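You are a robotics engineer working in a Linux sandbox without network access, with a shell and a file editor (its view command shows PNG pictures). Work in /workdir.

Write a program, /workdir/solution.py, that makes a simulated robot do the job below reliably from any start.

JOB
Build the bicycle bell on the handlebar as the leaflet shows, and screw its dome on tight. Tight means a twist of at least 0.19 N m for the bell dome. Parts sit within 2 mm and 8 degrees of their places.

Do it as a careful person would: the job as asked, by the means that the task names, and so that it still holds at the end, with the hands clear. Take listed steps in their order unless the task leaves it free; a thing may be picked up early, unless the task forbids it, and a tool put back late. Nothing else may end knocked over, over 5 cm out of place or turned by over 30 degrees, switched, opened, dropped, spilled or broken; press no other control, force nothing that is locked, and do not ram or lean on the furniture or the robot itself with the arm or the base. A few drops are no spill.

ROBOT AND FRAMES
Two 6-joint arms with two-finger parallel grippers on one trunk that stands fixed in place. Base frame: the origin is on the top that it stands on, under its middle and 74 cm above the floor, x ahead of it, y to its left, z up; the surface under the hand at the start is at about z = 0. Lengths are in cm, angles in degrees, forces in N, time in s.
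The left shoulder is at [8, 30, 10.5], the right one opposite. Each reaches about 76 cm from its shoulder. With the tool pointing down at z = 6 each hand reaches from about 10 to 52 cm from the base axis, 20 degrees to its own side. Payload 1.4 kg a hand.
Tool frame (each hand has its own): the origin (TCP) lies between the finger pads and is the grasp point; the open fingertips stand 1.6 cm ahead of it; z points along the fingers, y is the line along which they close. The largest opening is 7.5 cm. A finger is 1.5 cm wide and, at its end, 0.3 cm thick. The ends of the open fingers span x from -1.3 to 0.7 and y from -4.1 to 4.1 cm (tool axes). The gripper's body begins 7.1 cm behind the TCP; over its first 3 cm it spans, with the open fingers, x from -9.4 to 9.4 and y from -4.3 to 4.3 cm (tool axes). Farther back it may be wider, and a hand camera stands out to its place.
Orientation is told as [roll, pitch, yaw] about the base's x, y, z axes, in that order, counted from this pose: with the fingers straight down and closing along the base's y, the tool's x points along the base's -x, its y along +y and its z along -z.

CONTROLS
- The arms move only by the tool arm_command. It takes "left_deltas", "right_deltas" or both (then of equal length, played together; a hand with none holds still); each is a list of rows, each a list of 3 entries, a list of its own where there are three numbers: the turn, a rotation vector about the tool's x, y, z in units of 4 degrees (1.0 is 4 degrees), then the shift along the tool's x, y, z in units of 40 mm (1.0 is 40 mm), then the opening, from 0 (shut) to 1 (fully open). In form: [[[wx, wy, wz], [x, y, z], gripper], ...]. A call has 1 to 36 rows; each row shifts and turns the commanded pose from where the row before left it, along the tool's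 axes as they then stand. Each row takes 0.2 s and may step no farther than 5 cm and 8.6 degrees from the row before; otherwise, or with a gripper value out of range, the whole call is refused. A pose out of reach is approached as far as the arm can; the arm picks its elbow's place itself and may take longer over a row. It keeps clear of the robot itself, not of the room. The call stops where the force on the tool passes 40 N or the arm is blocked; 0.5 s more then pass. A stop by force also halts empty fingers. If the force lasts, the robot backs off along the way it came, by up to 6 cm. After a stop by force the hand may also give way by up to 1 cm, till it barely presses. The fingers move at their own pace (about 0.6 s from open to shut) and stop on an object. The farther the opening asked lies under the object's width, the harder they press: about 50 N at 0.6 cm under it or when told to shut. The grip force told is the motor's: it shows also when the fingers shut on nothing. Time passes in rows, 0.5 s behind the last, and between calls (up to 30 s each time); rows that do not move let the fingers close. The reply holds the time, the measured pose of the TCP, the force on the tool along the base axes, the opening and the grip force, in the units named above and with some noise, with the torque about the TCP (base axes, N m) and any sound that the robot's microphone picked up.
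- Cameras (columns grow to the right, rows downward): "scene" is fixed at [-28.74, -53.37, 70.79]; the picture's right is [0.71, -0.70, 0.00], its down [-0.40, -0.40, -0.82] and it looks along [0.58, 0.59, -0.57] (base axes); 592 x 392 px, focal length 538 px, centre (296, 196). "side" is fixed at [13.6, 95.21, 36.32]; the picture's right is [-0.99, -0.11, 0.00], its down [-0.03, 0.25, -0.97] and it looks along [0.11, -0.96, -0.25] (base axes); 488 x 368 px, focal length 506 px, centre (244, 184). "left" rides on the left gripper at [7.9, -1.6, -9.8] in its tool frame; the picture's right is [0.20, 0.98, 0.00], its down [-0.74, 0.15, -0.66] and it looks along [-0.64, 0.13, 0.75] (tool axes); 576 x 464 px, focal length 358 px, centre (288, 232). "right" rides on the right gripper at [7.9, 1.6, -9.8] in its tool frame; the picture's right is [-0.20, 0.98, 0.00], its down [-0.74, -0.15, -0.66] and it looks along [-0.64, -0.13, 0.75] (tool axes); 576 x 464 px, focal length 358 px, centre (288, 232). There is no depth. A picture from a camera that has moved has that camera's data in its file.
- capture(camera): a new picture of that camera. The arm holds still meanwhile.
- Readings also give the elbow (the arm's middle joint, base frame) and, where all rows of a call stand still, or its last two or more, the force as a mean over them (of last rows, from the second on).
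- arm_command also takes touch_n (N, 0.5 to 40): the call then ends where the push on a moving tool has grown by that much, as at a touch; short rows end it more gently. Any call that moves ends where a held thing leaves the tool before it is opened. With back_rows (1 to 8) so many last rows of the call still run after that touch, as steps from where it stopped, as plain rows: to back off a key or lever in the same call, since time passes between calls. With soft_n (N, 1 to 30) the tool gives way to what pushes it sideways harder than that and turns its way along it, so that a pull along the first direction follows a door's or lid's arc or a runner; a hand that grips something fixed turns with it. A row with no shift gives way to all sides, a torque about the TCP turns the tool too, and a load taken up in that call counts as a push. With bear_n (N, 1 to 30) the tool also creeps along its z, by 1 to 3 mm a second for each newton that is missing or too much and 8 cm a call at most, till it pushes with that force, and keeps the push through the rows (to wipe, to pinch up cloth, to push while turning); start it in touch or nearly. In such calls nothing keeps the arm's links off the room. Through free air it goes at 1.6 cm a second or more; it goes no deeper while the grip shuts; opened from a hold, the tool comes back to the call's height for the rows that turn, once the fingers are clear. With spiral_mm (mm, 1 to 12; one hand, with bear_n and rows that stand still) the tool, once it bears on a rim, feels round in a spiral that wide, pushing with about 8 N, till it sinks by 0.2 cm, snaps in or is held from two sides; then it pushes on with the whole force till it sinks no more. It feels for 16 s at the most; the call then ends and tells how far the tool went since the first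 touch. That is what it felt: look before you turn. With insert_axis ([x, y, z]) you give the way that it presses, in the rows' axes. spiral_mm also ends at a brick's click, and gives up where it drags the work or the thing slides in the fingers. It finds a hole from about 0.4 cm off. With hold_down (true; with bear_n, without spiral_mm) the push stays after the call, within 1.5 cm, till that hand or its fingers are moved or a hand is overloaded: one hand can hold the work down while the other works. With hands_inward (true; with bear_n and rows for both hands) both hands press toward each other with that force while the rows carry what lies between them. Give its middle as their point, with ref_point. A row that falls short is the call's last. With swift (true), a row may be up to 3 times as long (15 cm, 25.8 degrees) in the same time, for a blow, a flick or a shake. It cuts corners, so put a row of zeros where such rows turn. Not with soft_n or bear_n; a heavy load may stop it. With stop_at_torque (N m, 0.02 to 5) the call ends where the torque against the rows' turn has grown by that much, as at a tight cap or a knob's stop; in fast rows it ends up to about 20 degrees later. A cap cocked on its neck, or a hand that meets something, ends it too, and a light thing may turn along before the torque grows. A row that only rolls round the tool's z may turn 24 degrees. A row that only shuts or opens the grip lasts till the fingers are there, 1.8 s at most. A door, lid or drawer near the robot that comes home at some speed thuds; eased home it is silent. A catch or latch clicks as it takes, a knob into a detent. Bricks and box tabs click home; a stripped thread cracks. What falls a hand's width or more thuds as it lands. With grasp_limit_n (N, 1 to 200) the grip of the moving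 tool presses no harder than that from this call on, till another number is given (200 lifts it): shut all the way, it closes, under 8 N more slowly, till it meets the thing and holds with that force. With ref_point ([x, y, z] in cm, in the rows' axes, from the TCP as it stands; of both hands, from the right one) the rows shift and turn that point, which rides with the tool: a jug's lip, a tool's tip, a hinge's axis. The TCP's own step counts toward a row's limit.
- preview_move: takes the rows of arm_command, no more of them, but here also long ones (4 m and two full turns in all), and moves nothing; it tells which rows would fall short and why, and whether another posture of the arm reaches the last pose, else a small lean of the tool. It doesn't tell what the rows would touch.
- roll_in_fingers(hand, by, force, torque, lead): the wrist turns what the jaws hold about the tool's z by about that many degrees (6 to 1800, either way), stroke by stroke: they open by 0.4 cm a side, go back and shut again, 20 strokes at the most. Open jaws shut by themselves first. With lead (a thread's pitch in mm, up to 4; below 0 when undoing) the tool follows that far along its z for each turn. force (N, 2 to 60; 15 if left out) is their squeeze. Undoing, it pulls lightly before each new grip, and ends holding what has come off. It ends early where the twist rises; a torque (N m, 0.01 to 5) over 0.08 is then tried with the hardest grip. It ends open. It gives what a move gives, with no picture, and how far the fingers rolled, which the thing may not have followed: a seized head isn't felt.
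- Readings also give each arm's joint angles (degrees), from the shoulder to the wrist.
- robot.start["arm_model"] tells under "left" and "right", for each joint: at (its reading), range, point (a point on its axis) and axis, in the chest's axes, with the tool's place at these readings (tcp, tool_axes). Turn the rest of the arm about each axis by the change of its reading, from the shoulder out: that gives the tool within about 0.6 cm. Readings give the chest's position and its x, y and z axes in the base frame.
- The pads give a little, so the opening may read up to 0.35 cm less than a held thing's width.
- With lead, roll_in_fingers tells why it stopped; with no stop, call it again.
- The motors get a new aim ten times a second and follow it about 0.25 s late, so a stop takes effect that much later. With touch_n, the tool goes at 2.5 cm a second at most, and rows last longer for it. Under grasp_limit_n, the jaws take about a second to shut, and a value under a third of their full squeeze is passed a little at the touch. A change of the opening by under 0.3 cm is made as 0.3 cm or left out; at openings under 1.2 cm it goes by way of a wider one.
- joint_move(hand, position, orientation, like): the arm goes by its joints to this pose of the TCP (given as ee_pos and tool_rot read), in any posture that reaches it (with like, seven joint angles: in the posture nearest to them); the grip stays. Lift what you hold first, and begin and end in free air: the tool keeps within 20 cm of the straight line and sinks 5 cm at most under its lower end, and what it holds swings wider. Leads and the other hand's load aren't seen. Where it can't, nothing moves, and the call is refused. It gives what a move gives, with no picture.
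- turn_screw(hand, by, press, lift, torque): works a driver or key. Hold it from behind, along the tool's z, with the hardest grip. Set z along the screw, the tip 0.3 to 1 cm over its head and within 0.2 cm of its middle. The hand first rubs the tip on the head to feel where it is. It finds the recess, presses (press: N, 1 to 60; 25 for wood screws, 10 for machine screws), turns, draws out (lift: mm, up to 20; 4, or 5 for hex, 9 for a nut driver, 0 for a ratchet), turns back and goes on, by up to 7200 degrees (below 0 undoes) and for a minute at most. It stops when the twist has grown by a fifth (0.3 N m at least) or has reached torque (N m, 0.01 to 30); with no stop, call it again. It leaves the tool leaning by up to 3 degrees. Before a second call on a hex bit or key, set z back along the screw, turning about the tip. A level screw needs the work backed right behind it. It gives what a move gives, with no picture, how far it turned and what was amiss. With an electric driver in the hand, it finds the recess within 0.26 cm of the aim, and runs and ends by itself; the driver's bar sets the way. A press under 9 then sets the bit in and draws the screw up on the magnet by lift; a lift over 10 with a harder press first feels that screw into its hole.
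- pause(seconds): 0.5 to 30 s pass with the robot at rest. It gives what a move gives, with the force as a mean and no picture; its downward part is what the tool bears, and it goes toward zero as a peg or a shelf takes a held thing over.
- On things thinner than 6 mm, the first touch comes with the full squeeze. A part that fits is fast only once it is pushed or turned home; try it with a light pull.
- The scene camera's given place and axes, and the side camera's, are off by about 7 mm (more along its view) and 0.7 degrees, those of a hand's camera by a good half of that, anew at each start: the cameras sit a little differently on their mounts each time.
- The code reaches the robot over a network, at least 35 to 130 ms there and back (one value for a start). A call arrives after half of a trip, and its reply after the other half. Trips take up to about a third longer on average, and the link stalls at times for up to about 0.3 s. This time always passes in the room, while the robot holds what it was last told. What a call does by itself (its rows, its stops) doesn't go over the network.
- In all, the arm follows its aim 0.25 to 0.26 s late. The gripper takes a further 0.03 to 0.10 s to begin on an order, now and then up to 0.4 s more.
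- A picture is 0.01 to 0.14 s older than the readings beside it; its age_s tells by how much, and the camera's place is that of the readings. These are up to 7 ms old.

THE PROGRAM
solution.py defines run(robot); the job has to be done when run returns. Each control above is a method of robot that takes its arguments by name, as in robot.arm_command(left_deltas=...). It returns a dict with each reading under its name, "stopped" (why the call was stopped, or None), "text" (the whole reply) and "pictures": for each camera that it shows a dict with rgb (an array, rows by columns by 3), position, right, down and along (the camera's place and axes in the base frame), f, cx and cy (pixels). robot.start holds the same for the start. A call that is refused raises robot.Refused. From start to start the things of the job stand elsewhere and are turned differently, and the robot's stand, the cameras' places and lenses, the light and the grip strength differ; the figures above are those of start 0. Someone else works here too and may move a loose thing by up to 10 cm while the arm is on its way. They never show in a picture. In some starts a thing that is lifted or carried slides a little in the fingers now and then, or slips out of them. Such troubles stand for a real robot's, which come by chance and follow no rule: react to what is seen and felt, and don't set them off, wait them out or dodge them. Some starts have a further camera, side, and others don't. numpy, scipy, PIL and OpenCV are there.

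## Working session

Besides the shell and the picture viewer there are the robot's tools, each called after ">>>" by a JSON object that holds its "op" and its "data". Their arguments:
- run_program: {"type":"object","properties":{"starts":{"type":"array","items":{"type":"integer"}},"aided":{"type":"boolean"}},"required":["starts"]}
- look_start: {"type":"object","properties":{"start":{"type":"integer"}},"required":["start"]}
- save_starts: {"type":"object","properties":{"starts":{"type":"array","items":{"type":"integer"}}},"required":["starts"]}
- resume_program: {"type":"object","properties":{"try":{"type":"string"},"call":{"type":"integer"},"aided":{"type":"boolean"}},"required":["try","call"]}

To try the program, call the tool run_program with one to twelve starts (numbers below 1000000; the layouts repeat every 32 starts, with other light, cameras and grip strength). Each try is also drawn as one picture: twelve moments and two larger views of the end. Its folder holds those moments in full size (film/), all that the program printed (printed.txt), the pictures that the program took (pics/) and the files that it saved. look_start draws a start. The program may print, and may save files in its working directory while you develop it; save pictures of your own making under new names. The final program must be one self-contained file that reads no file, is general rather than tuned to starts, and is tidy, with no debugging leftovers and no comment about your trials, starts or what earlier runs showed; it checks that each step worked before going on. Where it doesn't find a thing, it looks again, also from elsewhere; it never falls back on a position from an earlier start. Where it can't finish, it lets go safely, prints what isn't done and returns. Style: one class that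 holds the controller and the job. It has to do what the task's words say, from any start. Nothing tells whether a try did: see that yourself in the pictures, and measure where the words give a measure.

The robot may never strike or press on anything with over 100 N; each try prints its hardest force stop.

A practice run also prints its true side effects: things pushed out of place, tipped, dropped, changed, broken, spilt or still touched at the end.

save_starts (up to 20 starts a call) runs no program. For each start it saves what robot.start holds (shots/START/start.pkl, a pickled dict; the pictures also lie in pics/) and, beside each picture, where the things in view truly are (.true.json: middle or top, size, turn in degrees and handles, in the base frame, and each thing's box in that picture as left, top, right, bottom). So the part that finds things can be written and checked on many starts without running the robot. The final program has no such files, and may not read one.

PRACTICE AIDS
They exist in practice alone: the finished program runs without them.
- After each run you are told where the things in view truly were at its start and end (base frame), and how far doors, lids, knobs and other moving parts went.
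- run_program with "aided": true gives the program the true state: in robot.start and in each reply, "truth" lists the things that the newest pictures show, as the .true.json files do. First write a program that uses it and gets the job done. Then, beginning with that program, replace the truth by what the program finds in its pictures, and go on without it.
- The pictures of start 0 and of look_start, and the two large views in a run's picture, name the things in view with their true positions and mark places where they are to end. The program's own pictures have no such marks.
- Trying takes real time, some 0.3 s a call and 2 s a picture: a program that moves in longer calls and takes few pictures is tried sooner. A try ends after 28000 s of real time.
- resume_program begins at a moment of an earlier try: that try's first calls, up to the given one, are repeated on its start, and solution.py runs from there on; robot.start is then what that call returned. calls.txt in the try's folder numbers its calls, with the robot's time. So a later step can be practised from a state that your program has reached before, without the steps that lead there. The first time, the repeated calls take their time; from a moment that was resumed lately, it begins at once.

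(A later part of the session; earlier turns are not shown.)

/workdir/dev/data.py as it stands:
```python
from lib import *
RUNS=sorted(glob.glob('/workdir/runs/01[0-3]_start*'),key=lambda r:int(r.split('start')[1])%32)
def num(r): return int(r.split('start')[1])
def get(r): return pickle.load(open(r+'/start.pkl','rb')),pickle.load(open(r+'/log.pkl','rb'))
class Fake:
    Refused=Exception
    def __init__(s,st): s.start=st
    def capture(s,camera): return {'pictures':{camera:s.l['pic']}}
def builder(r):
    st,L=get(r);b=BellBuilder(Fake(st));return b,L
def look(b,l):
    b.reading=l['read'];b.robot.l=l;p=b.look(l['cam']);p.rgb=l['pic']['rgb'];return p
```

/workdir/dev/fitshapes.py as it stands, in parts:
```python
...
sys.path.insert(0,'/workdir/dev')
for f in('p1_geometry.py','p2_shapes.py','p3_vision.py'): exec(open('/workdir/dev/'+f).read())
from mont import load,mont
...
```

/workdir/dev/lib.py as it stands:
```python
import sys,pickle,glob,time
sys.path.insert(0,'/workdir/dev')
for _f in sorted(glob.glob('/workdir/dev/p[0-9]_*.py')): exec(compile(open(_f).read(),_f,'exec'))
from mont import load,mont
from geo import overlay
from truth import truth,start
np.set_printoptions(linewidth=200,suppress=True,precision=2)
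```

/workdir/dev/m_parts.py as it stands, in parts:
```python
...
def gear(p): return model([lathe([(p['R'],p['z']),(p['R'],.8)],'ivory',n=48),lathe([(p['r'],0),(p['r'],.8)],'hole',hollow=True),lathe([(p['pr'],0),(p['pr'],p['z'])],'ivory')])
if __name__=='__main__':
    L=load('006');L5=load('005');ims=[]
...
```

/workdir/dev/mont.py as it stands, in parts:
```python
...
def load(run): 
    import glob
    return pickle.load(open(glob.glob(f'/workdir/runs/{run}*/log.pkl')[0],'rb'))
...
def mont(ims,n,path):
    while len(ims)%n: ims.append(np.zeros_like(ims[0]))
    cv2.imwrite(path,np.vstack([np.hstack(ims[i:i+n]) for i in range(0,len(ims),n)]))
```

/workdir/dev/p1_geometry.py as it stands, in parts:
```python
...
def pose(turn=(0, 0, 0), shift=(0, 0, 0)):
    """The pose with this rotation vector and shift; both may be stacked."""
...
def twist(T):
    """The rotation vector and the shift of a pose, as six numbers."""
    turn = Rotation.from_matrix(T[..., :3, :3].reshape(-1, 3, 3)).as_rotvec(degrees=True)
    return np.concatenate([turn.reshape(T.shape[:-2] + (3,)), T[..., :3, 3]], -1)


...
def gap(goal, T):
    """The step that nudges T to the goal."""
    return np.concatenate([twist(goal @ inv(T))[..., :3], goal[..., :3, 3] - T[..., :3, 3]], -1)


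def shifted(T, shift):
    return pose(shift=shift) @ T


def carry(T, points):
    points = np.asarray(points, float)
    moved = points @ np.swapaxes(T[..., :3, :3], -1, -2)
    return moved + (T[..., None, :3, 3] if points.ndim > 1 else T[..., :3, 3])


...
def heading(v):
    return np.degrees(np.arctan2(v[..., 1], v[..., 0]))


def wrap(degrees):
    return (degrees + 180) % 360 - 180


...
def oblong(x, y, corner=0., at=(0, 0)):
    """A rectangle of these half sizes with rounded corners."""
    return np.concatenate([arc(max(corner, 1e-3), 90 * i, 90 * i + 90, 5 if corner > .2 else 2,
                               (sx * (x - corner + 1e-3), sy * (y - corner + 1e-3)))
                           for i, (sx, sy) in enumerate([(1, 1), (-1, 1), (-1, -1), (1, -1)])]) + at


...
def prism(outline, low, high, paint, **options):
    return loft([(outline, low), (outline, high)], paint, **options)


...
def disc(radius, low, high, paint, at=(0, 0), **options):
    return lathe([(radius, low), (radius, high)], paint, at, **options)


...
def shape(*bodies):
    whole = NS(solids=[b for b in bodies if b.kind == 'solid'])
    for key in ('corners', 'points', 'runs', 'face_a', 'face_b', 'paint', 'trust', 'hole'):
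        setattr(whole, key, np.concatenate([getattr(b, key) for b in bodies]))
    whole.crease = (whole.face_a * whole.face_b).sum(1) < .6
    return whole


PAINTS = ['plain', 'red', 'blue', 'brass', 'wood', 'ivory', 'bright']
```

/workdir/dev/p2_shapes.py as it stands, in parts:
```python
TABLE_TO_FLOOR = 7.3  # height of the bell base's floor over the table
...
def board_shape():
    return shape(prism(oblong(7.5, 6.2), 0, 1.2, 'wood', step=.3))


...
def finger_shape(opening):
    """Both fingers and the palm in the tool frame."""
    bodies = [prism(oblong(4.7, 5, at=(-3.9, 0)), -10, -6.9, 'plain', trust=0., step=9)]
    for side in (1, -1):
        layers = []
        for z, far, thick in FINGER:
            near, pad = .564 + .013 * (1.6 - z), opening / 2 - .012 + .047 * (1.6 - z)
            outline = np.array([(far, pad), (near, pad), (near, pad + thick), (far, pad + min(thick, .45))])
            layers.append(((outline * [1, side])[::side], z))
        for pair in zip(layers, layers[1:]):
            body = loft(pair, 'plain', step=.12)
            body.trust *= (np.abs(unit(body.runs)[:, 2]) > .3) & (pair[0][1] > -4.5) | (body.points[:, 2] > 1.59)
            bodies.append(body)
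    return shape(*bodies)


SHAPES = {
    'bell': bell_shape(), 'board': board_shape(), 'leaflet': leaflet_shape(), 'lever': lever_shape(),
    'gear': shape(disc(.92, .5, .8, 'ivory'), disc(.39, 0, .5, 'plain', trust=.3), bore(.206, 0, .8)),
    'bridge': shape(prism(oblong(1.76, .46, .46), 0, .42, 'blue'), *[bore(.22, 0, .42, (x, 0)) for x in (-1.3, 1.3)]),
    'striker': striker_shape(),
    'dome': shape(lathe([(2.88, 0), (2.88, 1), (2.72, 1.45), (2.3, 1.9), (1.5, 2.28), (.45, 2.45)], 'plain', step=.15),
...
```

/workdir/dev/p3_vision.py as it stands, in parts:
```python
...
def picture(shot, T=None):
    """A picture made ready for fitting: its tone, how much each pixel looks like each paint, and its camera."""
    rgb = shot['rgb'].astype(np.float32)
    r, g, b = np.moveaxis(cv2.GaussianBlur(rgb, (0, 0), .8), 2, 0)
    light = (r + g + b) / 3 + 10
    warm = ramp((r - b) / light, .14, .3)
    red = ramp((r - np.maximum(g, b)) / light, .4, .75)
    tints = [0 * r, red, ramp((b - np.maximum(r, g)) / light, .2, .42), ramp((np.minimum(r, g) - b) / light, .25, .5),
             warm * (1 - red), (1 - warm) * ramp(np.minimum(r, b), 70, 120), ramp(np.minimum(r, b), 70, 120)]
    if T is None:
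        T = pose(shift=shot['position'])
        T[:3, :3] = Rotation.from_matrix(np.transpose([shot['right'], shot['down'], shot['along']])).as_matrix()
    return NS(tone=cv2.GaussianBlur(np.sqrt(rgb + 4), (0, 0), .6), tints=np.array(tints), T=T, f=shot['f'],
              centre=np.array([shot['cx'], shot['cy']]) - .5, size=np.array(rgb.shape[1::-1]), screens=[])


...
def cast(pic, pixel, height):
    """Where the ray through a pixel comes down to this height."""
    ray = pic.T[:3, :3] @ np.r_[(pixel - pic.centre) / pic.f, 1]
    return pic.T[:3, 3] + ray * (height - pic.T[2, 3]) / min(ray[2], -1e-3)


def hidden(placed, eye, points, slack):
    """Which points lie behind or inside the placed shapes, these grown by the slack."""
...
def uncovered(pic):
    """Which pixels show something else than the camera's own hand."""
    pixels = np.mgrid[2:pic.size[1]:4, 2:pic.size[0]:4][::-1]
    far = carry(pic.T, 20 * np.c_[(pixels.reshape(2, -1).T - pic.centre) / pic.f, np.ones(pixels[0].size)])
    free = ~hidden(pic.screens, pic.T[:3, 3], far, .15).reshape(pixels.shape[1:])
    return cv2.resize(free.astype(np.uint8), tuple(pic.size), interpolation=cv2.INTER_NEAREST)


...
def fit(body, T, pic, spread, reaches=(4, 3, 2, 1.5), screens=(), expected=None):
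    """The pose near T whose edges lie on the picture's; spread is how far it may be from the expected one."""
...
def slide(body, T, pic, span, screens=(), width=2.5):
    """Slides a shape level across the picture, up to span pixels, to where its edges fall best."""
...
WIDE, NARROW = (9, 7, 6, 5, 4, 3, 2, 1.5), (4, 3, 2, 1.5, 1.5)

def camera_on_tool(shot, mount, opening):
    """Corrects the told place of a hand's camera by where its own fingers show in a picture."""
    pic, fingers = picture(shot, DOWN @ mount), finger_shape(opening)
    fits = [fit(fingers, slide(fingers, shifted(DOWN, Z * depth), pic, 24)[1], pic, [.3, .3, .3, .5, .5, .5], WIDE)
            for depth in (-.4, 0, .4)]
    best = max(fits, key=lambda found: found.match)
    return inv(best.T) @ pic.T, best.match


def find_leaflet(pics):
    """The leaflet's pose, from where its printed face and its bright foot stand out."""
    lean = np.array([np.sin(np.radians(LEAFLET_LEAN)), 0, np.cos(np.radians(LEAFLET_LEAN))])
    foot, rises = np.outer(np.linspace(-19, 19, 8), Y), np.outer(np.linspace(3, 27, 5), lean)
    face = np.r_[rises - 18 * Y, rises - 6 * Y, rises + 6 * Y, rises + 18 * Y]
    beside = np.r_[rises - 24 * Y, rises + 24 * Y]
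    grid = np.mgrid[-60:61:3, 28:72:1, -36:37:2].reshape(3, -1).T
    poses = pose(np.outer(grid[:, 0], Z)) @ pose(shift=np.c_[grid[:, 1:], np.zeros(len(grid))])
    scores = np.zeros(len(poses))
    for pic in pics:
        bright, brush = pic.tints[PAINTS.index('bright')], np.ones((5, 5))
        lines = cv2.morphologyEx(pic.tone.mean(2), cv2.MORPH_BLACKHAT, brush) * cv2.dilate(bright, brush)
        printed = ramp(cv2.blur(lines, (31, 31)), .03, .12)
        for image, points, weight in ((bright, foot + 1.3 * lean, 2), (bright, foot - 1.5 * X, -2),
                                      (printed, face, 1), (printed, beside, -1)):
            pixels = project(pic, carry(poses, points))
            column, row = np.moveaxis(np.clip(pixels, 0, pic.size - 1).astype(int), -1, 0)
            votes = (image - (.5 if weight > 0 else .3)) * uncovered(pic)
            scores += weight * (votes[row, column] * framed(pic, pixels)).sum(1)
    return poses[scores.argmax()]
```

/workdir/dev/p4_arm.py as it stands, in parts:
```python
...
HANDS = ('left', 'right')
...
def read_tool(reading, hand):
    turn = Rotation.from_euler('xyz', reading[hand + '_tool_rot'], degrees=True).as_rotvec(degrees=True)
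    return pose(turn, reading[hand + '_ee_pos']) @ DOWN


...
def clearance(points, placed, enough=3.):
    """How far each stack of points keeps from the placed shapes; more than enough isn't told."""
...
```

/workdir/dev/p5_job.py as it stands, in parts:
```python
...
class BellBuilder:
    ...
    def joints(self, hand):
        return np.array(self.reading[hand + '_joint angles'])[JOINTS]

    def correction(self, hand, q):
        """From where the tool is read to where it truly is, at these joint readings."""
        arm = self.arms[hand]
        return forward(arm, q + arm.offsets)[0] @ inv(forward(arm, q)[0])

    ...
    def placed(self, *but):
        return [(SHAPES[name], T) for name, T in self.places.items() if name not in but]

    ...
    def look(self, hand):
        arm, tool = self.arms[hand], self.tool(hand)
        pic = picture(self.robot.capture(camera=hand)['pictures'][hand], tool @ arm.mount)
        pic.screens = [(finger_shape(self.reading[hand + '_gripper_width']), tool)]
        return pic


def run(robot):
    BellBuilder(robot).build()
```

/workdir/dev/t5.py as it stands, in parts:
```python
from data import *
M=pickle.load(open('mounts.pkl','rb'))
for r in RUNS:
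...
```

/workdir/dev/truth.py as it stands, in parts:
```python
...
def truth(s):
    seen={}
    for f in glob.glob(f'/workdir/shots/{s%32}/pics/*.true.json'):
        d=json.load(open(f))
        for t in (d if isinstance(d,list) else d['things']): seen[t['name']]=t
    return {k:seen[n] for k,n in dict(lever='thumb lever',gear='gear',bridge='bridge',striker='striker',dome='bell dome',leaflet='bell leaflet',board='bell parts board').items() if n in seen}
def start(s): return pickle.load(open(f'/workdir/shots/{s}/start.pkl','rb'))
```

View /workdir/v/a.png

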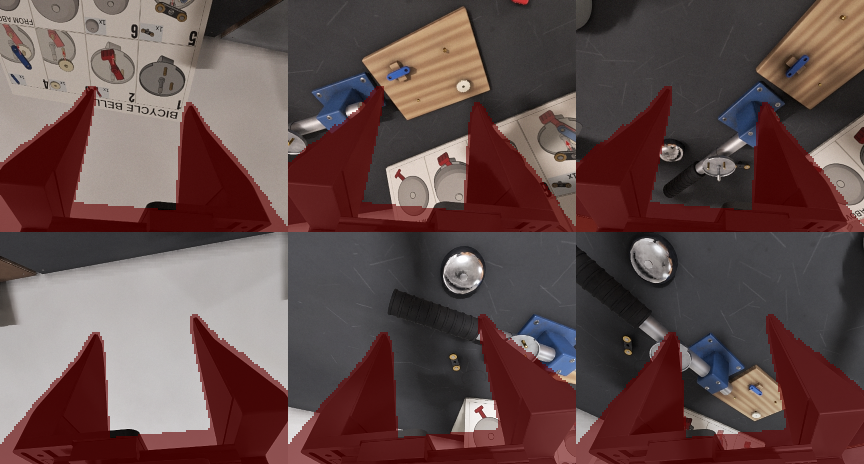

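```bash
cd /workdir/dev; sed -i "s/prism(oblong(4.7, 5, at=(-3.9, 0)), -10, -6.9,/prism(oblong(4.5, 5, at=(-4.1, 0)), -10, -7.1,/" p2_shapes.py
cat > t6.py <<'E'
from data import *
M=pickle.load(open('mounts.pkl','rb'))
def blobs(pic, paint, height, least, most):
    """The middles of the patches of a paint whose area, at this height, is in the given range; largest first."""
    mask = (pic.tints[PAINTS.index(paint)] > .5) & pic.free
    _, _, stats, middles = cv2.connectedComponentsWithStats(mask.astype(np.uint8))
    found = []
    for count, pixel in zip(stats[1:, 4], middles[1:]):
        spot = cast(pic, pixel, height)
        reach = norm(spot - pic.T[:3, 3])
        area = count * (reach / pic.f) ** 2
        if least < area < most and reach < 50:
            found.append(NS(area=area, spot=spot, scale=pic.f / reach))
    return sorted(found, key=lambda blob: -blob.area)
def search(body, pic, blob, rests, anchor, span, spread, reaches,width,screens=()):
    tries = []
    for T in rests:
        T = shifted(T, (blob.spot - carry(T, anchor)) * [1, 1, 0])
        tries.append(slide(body, T, pic, span * blob.scale, screens, width))
    tries.sort(key=lambda tried: -tried[0])
    return max((fit(body, T, pic, spread, reaches, screens) for _, T in tries[:3]), key=lambda found: found.match)
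def pics_of(r):
    b,L=builder(r)
    for h in HANDS: b.arms[h].mount=M[r][0][h]
    P=[]
    for l in L:
        p=look(b,l);p.free=uncovered(p)>0;p.hand=l['cam'];p.q=b.joints(p.hand);p.tag=l['tag'];P.append(p)
    return b,P
if __name__=='__main__':
  out={}
  for r in RUNS[int(sys.argv[1])::2]:
    b,P=pics_of(r);t=time.time();res=[]
    for i,p in enumerate(P):
        if p.tag!='survey': continue
        for bl in blobs(p,'blue',3,12,200)[:1]:
            f=search(SHAPES['bell'],p,bl,[pose(Z*y,Z*TABLE_TO_FLOOR) for y in range(-90,91,10)],[0,8.55,0],3,[3,3,10,3,3,2],(18,13)+WIDE,6)
            res.append((i,'bell',bl.area,f))
        for bl in blobs(p,'wood',1.2,50,400)[:1]:
            f=search(SHAPES['board'],p,bl,[pose(Z*y) for y in range(0,180,10)],[0,0,0],4,[3,3,10,3,3,2],(18,13)+WIDE,6)
            res.append((i,'board',bl.area,f))
    out[r]=res;print(num(r),round(time.time()-t,1))
    for i,n,a,f in res:
        if num(r) in(0,13,33): print('   ',i,n,int(a),twist(f.T).round(1),round(f.match,2),round(f.share,2))
  pickle.dump(out,open(f'big{sys.argv[1]}.pkl','wb'))
E
export OMP_NUM_THREADS=1 OPENBLAS_NUM_THREADS=1; (python t6.py 0 > o0.txt 2>&1 & python t6.py 1 > o1.txt 2>&1; wait); cat o0.txt o1.txt | tr '\n' '|' | sed 's/|    /\n    /g'
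```

```text
32 4.8|33 4.4
    1 board 172 [-4.  -3.8 74.3 33.5 21.4 -0.7] 0.98 0.49
    2 bell 64 [-2.6 -0.9  2.5 26.3 -1.8  8. ] 0.48 0.39
    2 board 184 [-2.3 -0.2 74.3 31.7 20.1 -0.1] 0.89 0.97
    3 bell 50 [-3.5 -0.5  2.7 25.2 -1.9  8. ] 0.44 1.0
    3 board 126 [-4.5  1.1 73.8 30.6 19.9 -1.1] 0.96 0.33
    4 bell 51 [-3.1 -1.   2.9 25.7 -1.9  7.9] 0.48 0.99
    4 board 95 [-3.1  0.2 74.3 31.  20.2 -0.6] 0.71 0.85
    5 bell 38 [-2.9 -0.4  3.  25.9 -2.   7.9] 0.35 0.99
    5 board 70 [-2.2  0.5 74.5 30.9 20.  -0.4] 0.91 0.34
    6 bell 30 [-3.  -0.1  2.7 25.8 -1.8  8.2] 0.36 0.49
    8 board 125 [  0.5  -4.5   3.3  40.4 -70.9   0. ] 0.5 0.46
    10 bell 40 [ 1.4 -3.1 -1.4 25.9 -0.4  8.2] 0.35 1.0
    10 board 107 [-0.2 -2.6 70.  32.9 21.9  1.6] 0.51 1.0
    11 bell 46 [ 0.6 -3.1 -1.4 26.2 -0.4  7.6] 0.39 0.73
    12 board 79 [ 6.9 -1.1 79.6 34.1 25.4 -1.8] 0.43 0.69
    13 bell 15 [ 0.6 -2.  -1.3 26.2 -0.3  7.7] 0.29 0.45
    13 board 82 [-0.8 -3.7 69.3 31.7 26.4 -2.2] 0.5 0.49|35 4.0|37 3.4|39 4.2|41 3.6|43 5.2|13 2.7
    1 bell 36 [ -0.4  -2.7 -46.2  31.7   9.6   7.2] 0.54 0.08
    2 bell 46 [ 4.3 -2.3 44.2 42.7  5.9  7.8] 0.07 1.0
    2 board 56 [-1.7 -0.5 19.4 49.8 25.5  0.1] 0.74 0.63
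    3 bell 64 [ -2.5  -1.5 -45.6  31.2   8.3   7.2] 0.36 0.75
    4 bell 14 [ -1.8  -1.4 -45.5  31.3   8.5   7.4] 0.27 1.0
    4 board 63 [-1.4 -1.5 20.3 50.9 26.1 -1.2] 0.36 0.65
    5 bell 51 [ -1.9  -1.5 -45.5  31.5   8.7   7.3] 0.39 0.92
    12 bell 16 [  3.7  -0.6 -43.   30.7  11.4   8.5] 0.37 0.87|47 5.2|49 4.8|51 2.4|53 5.6|55 5.3|57 4.8|59 5.1|61 4.7|63 5.5|0 5.2
    2 bell 58 [-2.4 -0.6 -2.3 29.9 -7.   8.2] 0.5 0.31
    2 board 170 [-3.2  0.5 85.2 21.3 10.  -0.2] 0.91 0.49
    3 bell 50 [-3.2 -1.2 -1.9 29.8 -7.8  8.2] 0.46 0.94
    3 board 180 [-3.   1.4 85.5 21.   9.1 -0.1] 0.88 0.67
    4 bell 52 [-2.6 -1.9 -1.9 30.  -7.4  8.2] 0.49 0.54
    4 board 183 [-3.2  0.1 85.6 21.4  9.5 -0.2] 0.9 0.7
    5 bell 41 [-2.9 -1.3 -1.7 30.  -7.3  8.1] 0.44 1.0
    5 board 174 [-3.2  0.6 85.7 21.2  9.7 -0.2] 0.87 0.95
    6 bell 54 [-2.9 -1.  -1.8 29.7 -7.7  8.2] 0.45 1.0
    6 board 138 [-3.1  1.1 85.4 20.9  9.4  0. ] 0.8 0.97
    9 bell 67 [ 1.2 -1.   0.  30.6 -5.6  7.5] 0.47 0.46
    10 bell 50 [ 2.  -0.  -0.  30.3 -5.4  7.5] 0.61 0.55
    11 bell 75 [ 1.3 -1.  -0.4 30.5 -5.5  7.5] 0.47 0.98
    12 bell 22 [ 1.7  0.1 -0.2 30.5 -5.7  7.6] 0.39 0.99
    12 board 97 [ 1.1 -1.3 87.4 21.  11.9  0.5] 0.61 0.73
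    13 bell 35 [ 1.6  0.4  0.2 30.4 -5.5  7.6] 0.3 0.96|34 5.1|36 5.2|38 4.4|40 5.5|42 2.6|44 5.3|46 4.2|48 4.1|50 4.3|52 4.2|54 5.0|56 4.4|58 4.5|60 5.2|62 4.7|
```

```bash
cd /workdir/dev; cat > t7.py <<'E'
from data import *
for s in range(32):
    t=truth(s)
    if 'board' not in t: continue
    B=pose([0,0,t['board']['yaw']],t['board']['centre'][:2]+[0]);o=f"{s:2d} {t['board']['yaw']:5.0f} "
    for k in('gear','bridge'):
        if k in t: o+=f" {k} {carry(inv(B),t[k]['centre']).round(1)} {wrap(t[k]['yaw']-t['board']['yaw']):5.0f}"
    if s<8: print(o)
print(truth(0)['board'])
L=load('006');ims=[]
for i in (0,2,4,6,7,9,11,13):
    ims.append(cv2.resize(np.ascontiguousarray(L[i]['pic']['rgb'][::-1,::-1,::-1]),(432,348),interpolation=cv2.INTER_AREA))
mont(ims,4,'../v/a.png')
E
python t7.py
```

```text
 0   -93  gear [-4.1  3.   2. ]     0 bridge [ 3.4 -2.7  2.2]     0
 1  -108  gear [-4.  3.  2.]     0 bridge [ 3.5 -2.9  2.2]     0
 2   -67  gear [-3.9  3.   2. ]     0 bridge [ 3.5 -2.8  2.2]     0
 3   -96  gear [-4.  3.  2.]     0 bridge [ 3.4 -2.9  2.2]     0
 4  -118  gear [-4.1  2.9  2. ]     0 bridge [ 3.5 -2.8  2.2]     0
 5   -88  gear [-4.   2.9  2. ]     0 bridge [ 3.5 -2.8  2.2]     0
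 6   -96  bridge [ 3.5 -2.8  2.2]     0
 7   -93  gear [-4.1  3.   2. ]     0 bridge [ 3.5 -2.8  2.2]     0
{'name': 'bell parts board', 'centre': [21.0, 10.9, 1.1], 'size': [15.0, 12.4, 2.1], 'yaw': -93.0, 'tilt': 0, 'foot_top_z': [0.0, 2.1]}
```

View /workdir/v/a.png

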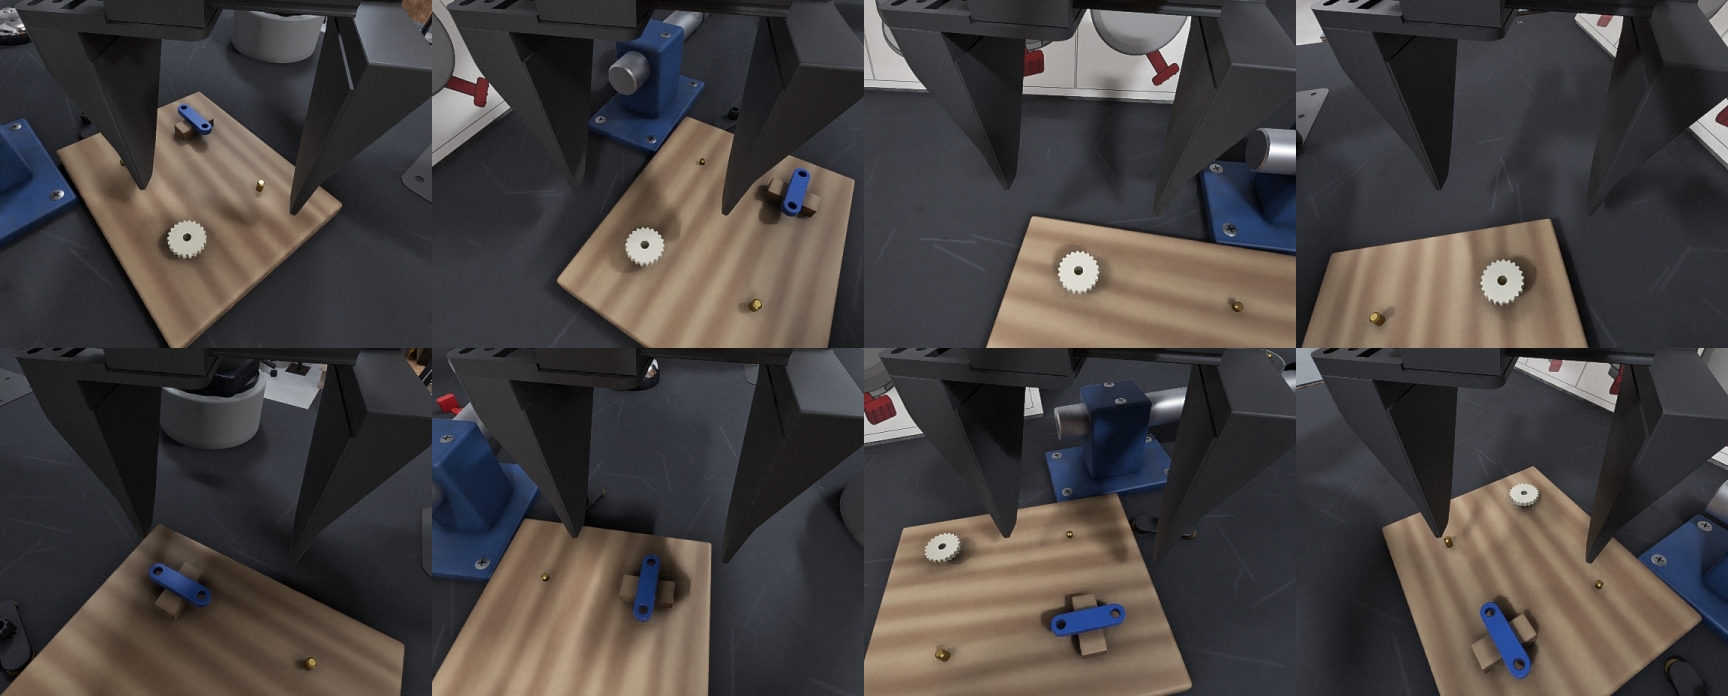

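```bash
cd /workdir/dev; python - <<'E'
s=open('p2_shapes.py').read()
s=s.replace('''    return shape(prism(oblong(7.5, 6.2), 0, 1.2, 'wood', step=.3))''','''    stands = [disc(.55, 1.2, 1.8, 'plain', at, trust=0., step=1) for at in product((-3.7, 3.7), (-2.9, 2.9))]
    return shape(prism(oblong(7.5, 6.2), 0, 1.2, 'wood', step=.3), *stands)''')
s+='''
# How a thing is spotted: the paint and the area of its patch, how far from the patch its anchor may be,
# the yaws that look different, and the ways it may lie.
UPRIGHT = (0, 0, 0)
LOOKS = {
    'bell': NS(paint='blue', area=(12, 200), anchor=(0, 8.55, -4.3), span=3, yaws=360, rests=[UPRIGHT]),
    'board': NS(paint='wood', area=(50, 400), anchor=(0, 0, 1.2), span=4, yaws=180, rests=[UPRIGHT]),
    'lever': NS(paint='red', area=(1, 12), anchor=(.6, 0, .4), span=1, yaws=360,
                rests=[UPRIGHT, (90, 6, 0), (-90, 2, 0), (180, -12, 0)]),
    'gear': NS(paint='ivory', area=(.6, 5), anchor=(0, 0, .7), span=.5, yaws=1, rests=[UPRIGHT, (180, 0, 0)]),
    'bridge': NS(paint='blue', area=(.8, 7), anchor=(0, 0, .3), span=.7, yaws=180, rests=[UPRIGHT, (90, 0, 0)]),
    'striker': NS(paint='brass', area=(.02, 3), anchor=(1.52, 0, 1.3), span=.8, yaws=360,
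                  rests=[UPRIGHT, (180, 0, 0), (79, 0, 0)]),
    'dome': NS(paint='bright', area=(2, 40), anchor=(0, 0, 2), span=1.6, yaws=1, rests=[UPRIGHT]),
}
'''
open('p2_shapes.py','w').write(s)
s=open('p3_vision.py').read()
s=s.replace('''def camera_on_tool''','''def blobs(pic, name):
    """The patches that may belong to a thing, largest first."""
    look = LOOKS[name]
    mask = (pic.tints[PAINTS.index(look.paint)] > .5) * uncovered(pic)
    _, _, stats, middles = cv2.connectedComponentsWithStats(mask)
    found = []
    for count, pixel in zip(stats[1:, 4], middles[1:]):
        spot = cast(pic, pixel, 1.2)
        scale = pic.f / norm(spot - pic.T[:3, 3])
        if look.area[0] < count / scale ** 2 < look.area[1] and scale > 7 and norm(spot) < 70:
            found.append(NS(pixel=pixel, spot=spot, scale=scale, area=count / scale ** 2))
    return sorted(found, key=lambda blob: -blob.area)


def search(name, pic, blob, rest, floor, spread, screens=()):
    """Tries a thing at a patch in every yaw, lying in this way on a floor of this height."""
    body, look = SHAPES[name], LOOKS[name]
    lying = pose(Y * rest[1]) @ pose(X * rest[0])
    lying[2, 3] = floor - carry(lying, body.corners)[:, 2].min()
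    spot, large = cast(pic, blob.pixel, carry(lying, look.anchor)[2]), look.span > 2
    poses = [pose(Z * yaw) @ lying for yaw in range(0, look.yaws, 12)]
    tries = sorted((slide(body, shifted(T, spot - carry(T, look.anchor)), pic, look.span * blob.scale, screens,
                          6 if large else 2) for T in poses), key=lambda tried: -tried[0])
    reaches = (18, 13) + WIDE if large else WIDE[3:]
    return max((fit(body, T, pic, spread, reaches, screens) for _, T in tries[:3]), key=lambda found: found.match)


def camera_on_tool''')
open('p3_vision.py','w').write(s)
s=open('p5_job.py').read()
s=s.replace('''        pic.screens = [(finger_shape(self.reading[hand + '_gripper_width']), tool)]
        return pic
''','''        pic.screens = [(finger_shape(self.reading[hand + '_gripper_width']), tool)]
        pic.hand, pic.q, pic.read = hand, self.joints(hand), read_tool(self.reading, hand)
        return pic

    def repose(self, pic):
        """Brings the place of a picture's camera up to date with the calibration."""
        tool = self.correction(pic.hand, pic.q) @ pic.read
        pic.T, pic.screens = tool @ self.arms[pic.hand].mount, [(pic.screens[0][0], tool)]
        return pic

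    def note(self, name, pic, found):
        """Keeps a sighting of the bell or the board for the calibration."""
        doubt = 9 * inv(found.sureness + 1e-2 * np.eye(6)) + np.diag(np.square([.3, .3, .3, .12, .12, .12]))
        self.sightings.append(NS(name=name, hand=pic.hand, q=pic.q, T=inv(self.correction(pic.hand, pic.q)) @ found.T,
                                 weight=np.linalg.cholesky(inv(doubt)).T))

    def calibrate(self):
        """Finds the joints' zero errors under which the bell and the board show level, and the bell at one place."""
        def misses(unknown):
            self.arms['left'].offsets, self.arms['right'].offsets = unknown[:6], unknown[6:12]
            self.places['bell'] = pose(Z * unknown[12], [*unknown[13:], TABLE_TO_FLOOR])
            out = [unknown[:12]]
            for seen in self.sightings:
                T = self.correction(seen.hand, seen.q) @ seen.T
                if seen.name == 'board':
                    self.places['board'] = pose(Z * heading(T[:3, 0]), T[:3, 3] * [1, 1, 0])
                miss = seen.weight @ gap(self.places[seen.name], T)
                out.append(miss / (1 + miss @ miss / 16) ** .4)
            return np.concatenate(out)

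        bell = self.places['bell']
        misses(least_squares(misses, np.r_[self.arms['left'].offsets, self.arms['right'].offsets,
                                           heading(bell[:3, 0]), bell[:2, 3]], xtol=1e-3, ftol=1e-3).x)

    def sight(self, name, pic):
        """Looks for the bell or the board in a picture."""
        for blob in blobs(pic, name)[:1]:
            found = search(name, pic, blob, UPRIGHT, 0, [3, 3, 10, 3, 3, 2])
            if found.match > {'bell': .25, 'board': .6}[name] and found.share > .3:
                self.places.setdefault(name, found.T)
                self.note(name, pic, found)

    def floor(self, spot, *but):
        """The height of what a small thing at this spot would lie on."""
        heights = np.arange(0, 2.2, .05)
        column = (spot * [1, 1, 0] + np.outer(heights, Z))[:, None]
        under = [(SHAPES[name], self.places[name]) for name in ('bell', 'board') if name in self.places]
        return heights[clearance(column, under) < .02].max(initial=0)

    def spot(self, name, pic):
        """Looks for a loose part anywhere in a picture."""
        others = [(self.fixtures, np.eye(4)), *self.placed(name, 'board')]
        for blob in blobs(pic, name)[:6]:
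            if not hidden(others, pic.T[:3, 3], blob.spot[None] + Z * .3, .25)[0]:
                for rest in LOOKS[name].rests:
                    found = search(name, pic, blob, rest, self.floor(blob.spot), [4, 4, 15, 2, 2, .4], others[1:])
                    yield blob, rest, found
''')
open('p5_job.py','w').write(s)
E
cat > t8.py <<'E'
from data import *
M=pickle.load(open('mounts.pkl','rb'))
def pics_of(r):
    b,L=builder(r)
    for h in HANDS: b.arms[h].mount=M[r][0][h]
    P=[]
    for l in L:
        p=look(b,l);p.tag=l['tag'];P.append(p)
    return b,P
def cal(r):
    b,P=pics_of(r);o,pl=pickle.load(open(f'cal/{num(r)}.pkl','rb'));b.places=pl
    for h in HANDS: b.arms[h].offsets=o[h]
    return b,[b.repose(p) for p in P]
if __name__=='__main__':
  for r in RUNS[int(sys.argv[1])::2]:
    b,P=pics_of(r);t=time.time()
    for p in P:
        if p.tag=='survey':
            for n in('bell','board'): b.sight(n,p)
    t1=time.time();b.calibrate();t2=time.time()
    res=np.array([gap(b.places['bell'],b.correction(s.hand,s.q)@s.T) for s in b.sightings if s.name=='bell'])
    b.places['leaflet']=T=find_leaflet([picture(b.robot.start['pictures']['scene'])]+[b.repose(p) for i,p in enumerate(P) if i%7 in(0,2,3,4)])
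    tr=truth(num(r));G=pose([0,0,tr['leaflet']['yaw']+90],tr['leaflet']['centre'][:2]+[0])@pose(shift=[-9.65,0,0])
    print(num(r),f'{t1-t:.0f} {t2-t1:.0f}s',len(res),np.sqrt((res**2).mean(0)),'bell',twist(b.places['bell'])[2:5].round(1),'board',(b.places['board'][:2,3]-tr['board']['centre'][:2]).round(1) if 'board' in b.places and 'board' in tr else None,'leaf',twist(inv(G)@T)[2:5].round(1),twist(inv(b.places['bell'])@G)[2:5].round(0))
    pickle.dump(({h:b.arms[h].offsets for h in HANDS},b.places),open(f'cal/{num(r)}.pkl','wb'))
E
mkdir -p cal; cat > par.sh <<'E'
export OMP_NUM_THREADS=1 OPENBLAS_NUM_THREADS=1; (python $1 0 $2 $3 > o0.txt 2>&1 & python $1 1 $2 $3 > o1.txt 2>&1; wait); cat o0.txt o1.txt
E
bash par.sh t8.py
```

```text
32 6 1s 9 [0.41 0.47 0.22 0.06 0.08 0.1 ] bell [ 0.1 29.8 -5.9] board [-0.6  0.2] leaf [-1.   0.6  0.4] [ 1. 11. 34.]
33 6 1s 7 [0.27 0.44 0.17 0.07 0.05 0.13] bell [ 0.5 24.4 -0.8] board [-1.3  0.3] leaf [-1.  -0.8 -1.1] [ 4. 21. 12.]
35 5 1s 3 [0.03 0.34 0.07 0.03 0.05 0.05] bell [ -0.9  29.8 -16.5] board [-0.4 -0.3] leaf [-4.   0.2 -1. ] [14. 16. 23.]
37 6 1s 5 [0.44 0.58 0.46 0.08 0.17 0.12] bell [  0.8  24.3 -11. ] board [-1.7  0.2] leaf [ 2.  -2.2 -1.6] [-6. 19. 14.]
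39 6 1s 5 [0.42 0.43 0.21 0.08 0.16 0.08] bell [-1.9 29.2 -6.2] board [-0.6  0.2] leaf [-1.   0.2 -1.3] [ 9. 19. 27.]
41 5 1s 6 [0.95 0.51 0.27 0.06 0.08 0.07] bell [  1.4  31.2 -10.5] board [-0.2  0.9] leaf [2.  1.6 0.7] [15. 16. 18.]
43 6 1s 8 [0.35 0.44 0.17 0.08 0.06 0.1 ] bell [-0.3 29.6 -1. ] board [-0.8  0. ] leaf [ 1.   0.1 -1.1] [-4. 20. 16.]
13 4 0s 5 [0.56 0.22 0.23 0.05 0.13 0.13] bell [-44.3  31.    9.8] board [-0.6  0.5] leaf [ 13.    0.6 -12.9] [-5. 19. 26.]
47 7 1s 6 [0.29 0.44 0.18 0.11 0.09 0.08] bell [ -1.2  30.3 -16.2] board [-0.9 -1.5] leaf [ 1.  1. -1.] [-9. 14. 25.]
49 6 1s 7 [0.45 0.53 0.27 0.08 0.07 0.09] bell [ -0.4  30.8 -11. ] board [-1.   0.7] leaf [2.  0.5 0.1] [ 7. 19. 13.]
51 4 0s 5 [0.56 0.26 0.32 0.07 0.13 0.11] bell [-44.   30.7   9.4] board [-0.8  0.2] leaf [27.   2.3 -8.6] [-7. 21. 26.]
53 6 1s 9 [0.96 1.   0.51 0.16 0.21 0.12] bell [ 1.7 30.  -0.6] board [-1.   0.4] leaf [2.  0.7 0.4] [ 2. 11. 12.]
55 6 1s 7 [0.31 0.62 0.26 0.11 0.1  0.09] bell [ -0.6  30.5 -16.1] board [0.  0.2] leaf [-1.  -0.1 -0.7] [-1. 14. 27.]
57 6 0s 7 [0.31 0.61 0.26 0.08 0.03 0.05] bell [ -1.2  25.2 -16.3] board None leaf [-4.  -0.2  0.2] [-1. 13. 22.]
59 6 1s 8 [0.36 0.44 0.25 0.12 0.1  0.09] bell [ -1.5  29.9 -11.5] board [-0.1  0.1] leaf [-3.  -0.6 -2.1] [ 7. 17. 23.]
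61 6 1s 5 [0.48 0.45 0.13 0.06 0.08 0.1 ] bell [ -0.3  30.2 -15.9] board [-0.4  0.5] leaf [-1.   0.5  0.4] [ 7. 15. 14.]
63 7 1s 8 [0.52 0.64 0.22 0.07 0.03 0.1 ] bell [-0.5 30.  -6.3] board [-1.5  3.3] leaf [-1.  -0.9 -0.3] [14. 16. 25.]
0 6 1s 8 [0.34 0.45 0.18 0.07 0.07 0.08] bell [ 0.2 29.8 -6. ] board [-0.8  0.4] leaf [ 2.  -0.8 -1.5] [ 1. 11. 34.]
34 6 1s 9 [0.36 0.57 0.32 0.08 0.1  0.11] bell [-0.8 30.1 -6.3] board [-0.2 -0.1] leaf [ 3.   0.2 -2.8] [13. 17. 26.]
36 6 1s 8 [0.35 0.63 0.22 0.06 0.15 0.09] bell [ 0.9 30.3 -5.7] board [-0.6  0.3] leaf [-0.  -0.4  1.4] [-13.  18.  27.]
38 6 0s 6 [0.24 0.52 0.15 0.09 0.11 0.16] bell [ -0.7  31.  -16.2] board [ 1.5 -0. ] leaf [ 0.   0.9 -2.3] [10. 13. 26.]
40 7 1s 7 [0.54 0.74 0.38 0.09 0.12 0.1 ] bell [ 0.4 30.5 -5.7] board [-1.8  0.3] leaf [-1.   0.1  2. ] [-11.  18.  30.]
42 5 1s 2 [0.66 0.05 0.25 0.02 0.02 0.03] bell [-1.7 21.  -5.8] board [0.6 3.8] leaf [ 2.   1.1 -2. ] [ 3. 16. 30.]
44 6 1s 8 [0.42 0.65 0.24 0.06 0.09 0.12] bell [ 0.9 30.6 -6. ] board [-0.8  3.3] leaf [ 1.   0.9 -1.7] [ 1. 22. 20.]
46 6 1s 7 [0.45 0.48 0.16 0.08 0.14 0.08] bell [-0.3 30.1 -6.1] board [-1.8  0.5] leaf [ 4.  -0.7 -0.7] [ 2. 22. 14.]
48 5 1s 6 [0.29 0.5  0.22 0.09 0.06 0.11] bell [  0.2  31.5 -16. ] board [0.7 0.3] leaf [-0. -0. -1.] [-3. 12. 27.]
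50 6 1s 7 [0.58 0.69 0.38 0.12 0.1  0.09] bell [-1.2 31.1 -6.1] board [ 2.3 -1.3] leaf [-3.   0.  -1.5] [10. 18. 11.]
52 5 0s 6 [0.35 0.46 0.22 0.08 0.05 0.07] bell [ 1.3 30.8 -5.3] board [-0.3  0.6] leaf [ 3.  -0.9 -1.1] [-7. 14. 32.]
54 6 1s 8 [0.45 0.58 0.23 0.08 0.05 0.11] bell [ 0.  30.8 -6.2] board [0.3 0.4] leaf [0.  1.1 1.4] [-6. 19. 20.]
56 5 1s 7 [0.39 0.45 0.25 0.07 0.09 0.08] bell [-0.1 25.4 -5.9] board [-0.8  1. ] leaf [-0.  -0.7 -1.6] [-12.  13.  16.]
58 6 1s 7 [0.45 0.7  0.18 0.07 0.08 0.1 ] bell [  1.8  30.9 -15.3] board [-0.5  0.5] leaf [ 2.   0.  -0.4] [ 2. 12. 26.]
60 6 1s 9 [0.36 0.47 0.24 0.09 0.09 0.09] bell [-1.2 30.5 -6.4] board [-0.5  0.8] leaf [ 0.  -0.3 -1.5] [-5. 15. 32.]
62 7 1s 5 [0.15 0.4  0.19 0.07 0.04 0.09] bell [  0.7  30.3 -15.9] board [-0.7  0.3] leaf [-1.  -0.1 -1. ] [ 0. 11. 25.]
```

```bash
cd /workdir/dev; sed -i 's/votes = (image - (.5 if weight > 0 else .3)) \* uncovered(pic)/votes = (image - .4 * (weight > 0)) * free/; s/        printed = ramp(cv2.blur(lines, (31, 31)), .03, .12)/        printed, free = ramp(cv2.blur(lines, (31, 31)), .03, .12), uncovered(pic)/' p3_vision.py
cat > t9.py <<'E'
from t8 import *
for r in RUNS[int(sys.argv[1])::2]:
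    b,P=cal(r)
    b.places['leaflet']=T=find_leaflet([picture(b.robot.start['pictures']['scene'])]+[p for i,p in enumerate(P) if i%7 in(0,2,3,4)])
    tr=truth(num(r));G=pose([0,0,tr['leaflet']['yaw']+90],tr['leaflet']['centre'][:2]+[0])@pose(shift=[-9.65,0,0])
    print(num(r),twist(inv(G)@T)[2:5].round(1),end=' | ')
    pickle.dump(({h:b.arms[h].offsets for h in HANDS},b.places),open(f'cal/{num(r)}.pkl','wb'))
E
bash par.sh t9.py
```

```text
32 [-1.   0.6  0.4] | 33 [-1.  -0.8 -1.1] | 35 [-4.   0.2 -1. ] | 37 [ 2.  -2.2 -1.6] | 39 [-1.   0.2 -1.3] | 41 [2.  1.6 0.7] | 43 [ 1.   0.1 -1.1] | 13 [25.  -1.  -3.7] | 47 [ 1.  1. -1.] | 49 [2.  0.5 0.1] | 51 [27.   2.3 -8.6] | 53 [2.  0.7 0.4] | 55 [-1.  -0.1 -0.7] | 57 [-1.   0.3  0.2] | 59 [-3.  -0.6 -2.1] | 61 [-1.   0.5  0.4] | 63 [-1.  -0.9 -0.3] | 0 [ 2.  -0.8 -1.5] | 34 [ 3.   0.2 -2.8] | 36 [-0.  -0.4  1.4] | 38 [ 0.   0.9 -2.3] | 40 [-1.   0.1  2. ] | 42 [-4.   1.6 -0.1] | 44 [ 1.   0.9 -1.7] | 46 [ 1.  -1.5 -1.4] | 48 [-0. -0. -1.] | 50 [-3.   0.  -1.5] | 52 [ 3.  -0.9 -1.1] | 54 [ 0.   1.1 -0.6] | 56 [-0.  -0.7 -1.6] | 58 [ 2.   0.  -0.4] | 60 [ 0.  -0.3 -1.5] | 62 [-1.  -0.1 -1. ] | 
```

```bash
cd /workdir/dev; python - <<'E'
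s=open('p3_vision.py').read()
s=s.replace('''def find_leaflet(pics):
    """The leaflet's pose, from where its printed face and its bright foot stand out."""''','''def find_leaflet(pics, bell):
    """The leaflet's pose behind the handlebar, from where its printed face and its bright foot stand out."""''')
s=s.replace('''    grid = np.mgrid[-60:61:3, 28:72:1, -36:37:2].reshape(3, -1).T
    poses = pose(np.outer(grid[:, 0], Z)) @ pose(shift=np.c_[grid[:, 1:], np.zeros(len(grid))])
''','''    grid = np.mgrid[-30:31:2, 5:36, -20:51:2].reshape(3, -1).T
    poses = bell @ pose(np.outer(grid[:, 0], Z), np.c_[grid[:, 1:], np.full(len(grid), -TABLE_TO_FLOOR)])
''')
open('p3_vision.py','w').write(s)
E
sed -i "s/if i%7 in(0,2,3,4)\])/if i%7 in(0,2,3,4)],b.places['bell'])/" t8.py t9.py; bash par.sh t9.py
cat > t10.py <<'E'
from t8 import *
for r in RUNS[int(sys.argv[1])::2]:
    b,P=cal(r);tr=truth(num(r));out=[];t=time.time()
    for i,p in enumerate(P):
        if p.tag!='survey': continue
        for n in ('lever','gear','bridge','striker','dome'):
            for bl,rest,f in b.spot(n,p):
                P3=carry(f.T,SHAPES[n].corners);c=(P3.min(0)+P3.max(0))/2
                out.append((num(r),i,n,bl.area,bl.scale,rest,f.match,f.share,c-tr[n]['centre'] if n in tr else c*np.nan,f.T))
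    pickle.dump(out,open(f'cal/spot{num(r)}.pkl','wb'));print(num(r),len(out),round(time.time()-t),end=' | ')
E
time bash par.sh t10.py
```

```text
32 [-0.9  0.3  0.5] | 33 [-1.5 -1.1 -2.1] | 35 [ 0.1 -0.4 -1.1] | 37 [ 1.8 -1.4 -0.1] | 39 [-0.9  0.3  0.6] | 41 [-0.6  1.9  1.1] | 43 [ 1.7  0.  -1.6] | 13 [-1.3  0.5  0.3] | 47 [ 0.8  0.4 -2.5] | 49 [0.6 0.3 1.1] | 51 [-1.  -0.7 -2.4] | 53 [1.7 0.4 1.8] | 55 [-0.6  0.1 -0.6] | 57 [-3.2 -0.4 -0.3] | 59 [ 0.5 -0.9 -2.5] | 61 [-1.3  0.3 -0.4] | 63 [ 2.5 -0.1 -0.8] | 0 [ 1.2 -0.7 -1.6] | 34 [-0.8 -0.5 -2.3] | 36 [ 0.9 -0.3  1.4] | 38 [-3.7  0.8 -1.8] | 40 [-0.6 -0.2  1.9] | 42 [-2.7  1.1 -0.4] | 44 [ 0.9  0.9 -0.1] | 46 [ 5.7 -0.  -0.4] | 48 [ 1.2 -0.2 -0.7] | 50 [-4.2  0.5 -1.3] | 52 [-0.7 -0.4  0.1] | 54 [-2.   0.3 -1.6] | 56 [ 3.9  0.2 -1.7] | 58 [1.8 1.  0.3] | 60 [ 0.8  0.2 -1.5] | 62 [-0.3 -1.  -0.8] | 32 183 10 | 33 117 11 | 35 185 16 | 37 150 13 | 39 135 15 | 41 120 13 | 43 165 14 | 13 64 7 | 47 186 15 | 49 158 16 | 51 99 8 | 53 154 12 | 55 169 14 | 57 162 13 | 59 117 12 | 61 194 12 | 63 145 15 | 0 111 12 | 34 139 19 | 36 104 13 | 38 242 22 | 40 140 15 | 42 135 13 | 44 133 10 | 46 150 16 | 48 216 17 | 50 177 12 | 52 162 12 | 54 135 13 | 56 170 19 | 58 190 14 | 60 132 12 | 62 171 17 | 
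real	3m56.738s
user	7m28.148s
sys	0m0.689s
```

```bash
cd /workdir/dev; cat > t11.py <<'E'
from data import *
A=[x for f in glob.glob('cal/spot*.pkl') for x in pickle.load(open(f,'rb'))]
for n in ('lever','gear','bridge','striker','dome'):
    B=[x for x in A if x[2]==n and np.isfinite(x[8]).all()]
    good=[x for x in B if norm(x[8])<2.2];bad=[x for x in B if norm(x[8])>=2.2]
    print('==',n,len(good),len(bad))
    print(' false top',[(x[0],x[1],round(x[6],2),round(x[7],1),int(x[4]),round(norm(x[8]),0)) for x in sorted(bad,key=lambda x:-x[6]*x[7])[:8]])
    best={}
    for x in good:
        if x[0] not in best or x[6]*x[7]>best[x[0]][6]*best[x[0]][7]: best[x[0]]=x
    print(' best',' '.join(f"{k}:{x[6]*x[7]:.2f}"+('' if x[5]==UPRIGHT else str(x[5][0]).join('()')) for k,x in sorted(best.items(),key=lambda k:k[0]%32)))
    print(' missing',[num(r) for r in RUNS if num(r) not in best and n in truth(num(r))])
    E=np.array([x[8] for x in best.values()]);print(' err',E.mean(0),E.std(0))
E
python t11.py | sed 's/np.float64//g; s/np.float32//g'
```

```text
== lever 720 72
 false top [(35, 5, (0.8), (1.0), 7, (2.0)), (37, 13, (0.66), (1.0), 7, (2.0)), (35, 5, (0.55), (1.0), 7, (2.0)), (48, 4, (0.41), (1.0), 14, (3.0)), (35, 5, (0.38), (1.0), 7, (3.0)), (48, 11, (0.29), (1.0), 14, (2.0)), (48, 3, (0.27), (1.0), 12, (2.0)), (44, 12, (0.25), (1.0), 10, (2.0))]
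 best 0:0.79 32:0.76 33:0.79 34:0.85 35:0.76 36:0.82 37:0.79 38:0.81 39:0.75 40:0.72 41:0.83(-90) 42:0.76 43:0.85 44:0.78 13:0.78 46:0.79 47:0.80 48:0.80(90) 49:0.83 50:0.78 51:0.82 52:0.79 53:0.81 54:0.81 55:0.68(90) 56:0.78 57:0.52 58:0.82 59:0.76 60:0.80 61:0.78 62:0.82 63:0.79
 missing []
 err [-0.13  0.18 -0.34] [0.73 0.48 0.18]
== gear 221 1489
 false top [(47, 10, (0.7), (1.0), 8, (3.0)), (47, 12, (0.7), (1.0), 8, (3.0)), (39, 12, (0.67), (1.0), 7, (2.0)), (47, 4, (0.67), (1.0), 10, (2.0)), (46, 10, (0.65), (1.0), 7, (3.0)), (42, 12, (0.64), (1.0), 7, (3.0)), (41, 12, (0.63), (1.0), 7, (3.0)), (46, 10, (0.56), (1.0), 7, (4.0))]
 best 0:0.80 32:0.75 33:0.66 34:0.75 35:0.82 36:0.74 37:0.78 39:0.77 40:0.78 41:0.78 42:0.74 43:0.82 44:0.71 46:0.72 47:0.68 48:0.83 49:0.77 50:0.74 52:0.81 53:0.70 54:0.75 55:0.78 56:0.73 57:0.64 58:0.69 59:0.73 60:0.77 61:0.83 62:0.81 63:0.82
 missing [13, 51]
 err [-0.24  0.24  0.05] [0.73 0.41 0.3 ]
== bridge 354 110
 false top [(33, 13, (0.77), (1.0), 8, (2.0)), (53, 12, (0.75), (1.0), 7, (2.0)), (39, 12, (0.74), (1.0), 8, (2.0)), (57, 10, (0.67), (1.0), 11, (2.0)), (57, 2, (0.53), (1.0), 12, (2.0)), (57, 10, (0.52), (1.0), 11, (2.0)), (36, 12, (0.49), (1.0), 7, (3.0)), (35, 6, (0.42), (1.0), 9, (17.0))]
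 best 0:0.90 32:0.92 33:0.92 34:0.93 35:0.95 36:0.79 37:0.94 38:0.93 39:0.93 40:0.84 41:0.90 42:0.92 43:0.92 44:0.73 13:0.84 46:0.92 47:0.93 48:0.85 49:0.95 50:0.92 51:0.75 52:0.84 53:0.91 54:0.90 55:0.87 56:0.85 57:0.88 58:0.93 59:0.93 60:0.90 61:0.88 62:0.95 63:0.90
 missing []
 err [-0.08  0.24 -0.23] [0.73 0.45 0.27]
== striker 601 746
 false top [(42, 4, (0.37), (1.0), 9, (2.0)), (42, 4, (0.37), (1.0), 9, (2.0)), (53, 6, (0.37), (1.0), 12, (2.0)), (42, 4, (0.37), (1.0), 9, (2.0)), (53, 6, (0.3), (1.0), 11, (2.0)), (57, 3, (0.33), (0.8), 10, (5.0)), (42, 4, (0.21), (1.0), 9, (2.0)), (61, 3, (0.2), (1.0), 13, (3.0))]
 best 33:0.66 34:0.72 35:0.72 36:0.51 37:0.65 38:0.75 39:0.67 40:0.54 41:0.62 42:0.76 43:0.56 44:0.48 13:0.64 46:0.56 47:0.60 48:0.60 49:0.76 50:0.70 52:0.31(79) 53:0.65 54:0.66 55:0.65 57:0.54 58:0.69 59:0.52 60:0.68 61:0.62 62:0.79 63:0.70
 missing [32, 0, 51]
 err [-0.31  0.03  0.26] [0.69 0.41 0.27]
== dome 130 407
 false top [(39, 11, (0.78), (1.0), 8, (2.0)), (41, 13, (0.45), (0.7), 9, (10.0)), (48, 13, (0.37), (0.8), 9, (28.0)), (56, 12, (0.38), (0.8), 8, (29.0)), (62, 2, (0.3), (1.0), 10, (33.0)), (62, 3, (0.3), (1.0), 11, (34.0)), (62, 10, (0.28), (1.0), 8, (42.0)), (48, 13, (0.38), (0.7), 9, (34.0))]
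 best 0:0.80 32:0.78 33:0.66 34:0.70 35:0.43 36:0.65 37:0.21 38:0.76 39:0.75 40:0.49 41:0.79 42:0.80 43:0.72 44:0.71 13:0.83 46:0.71 47:0.71 48:0.77 49:0.59 50:0.56 51:0.36 52:0.79 53:0.85 54:0.70 55:0.42 56:0.63 57:0.67 58:0.31 59:0.63 60:0.69 61:0.73 62:0.77 63:0.72
 missing []
 err [-0.2   0.03 -0.04] [0.62 0.37 0.2 ]
```

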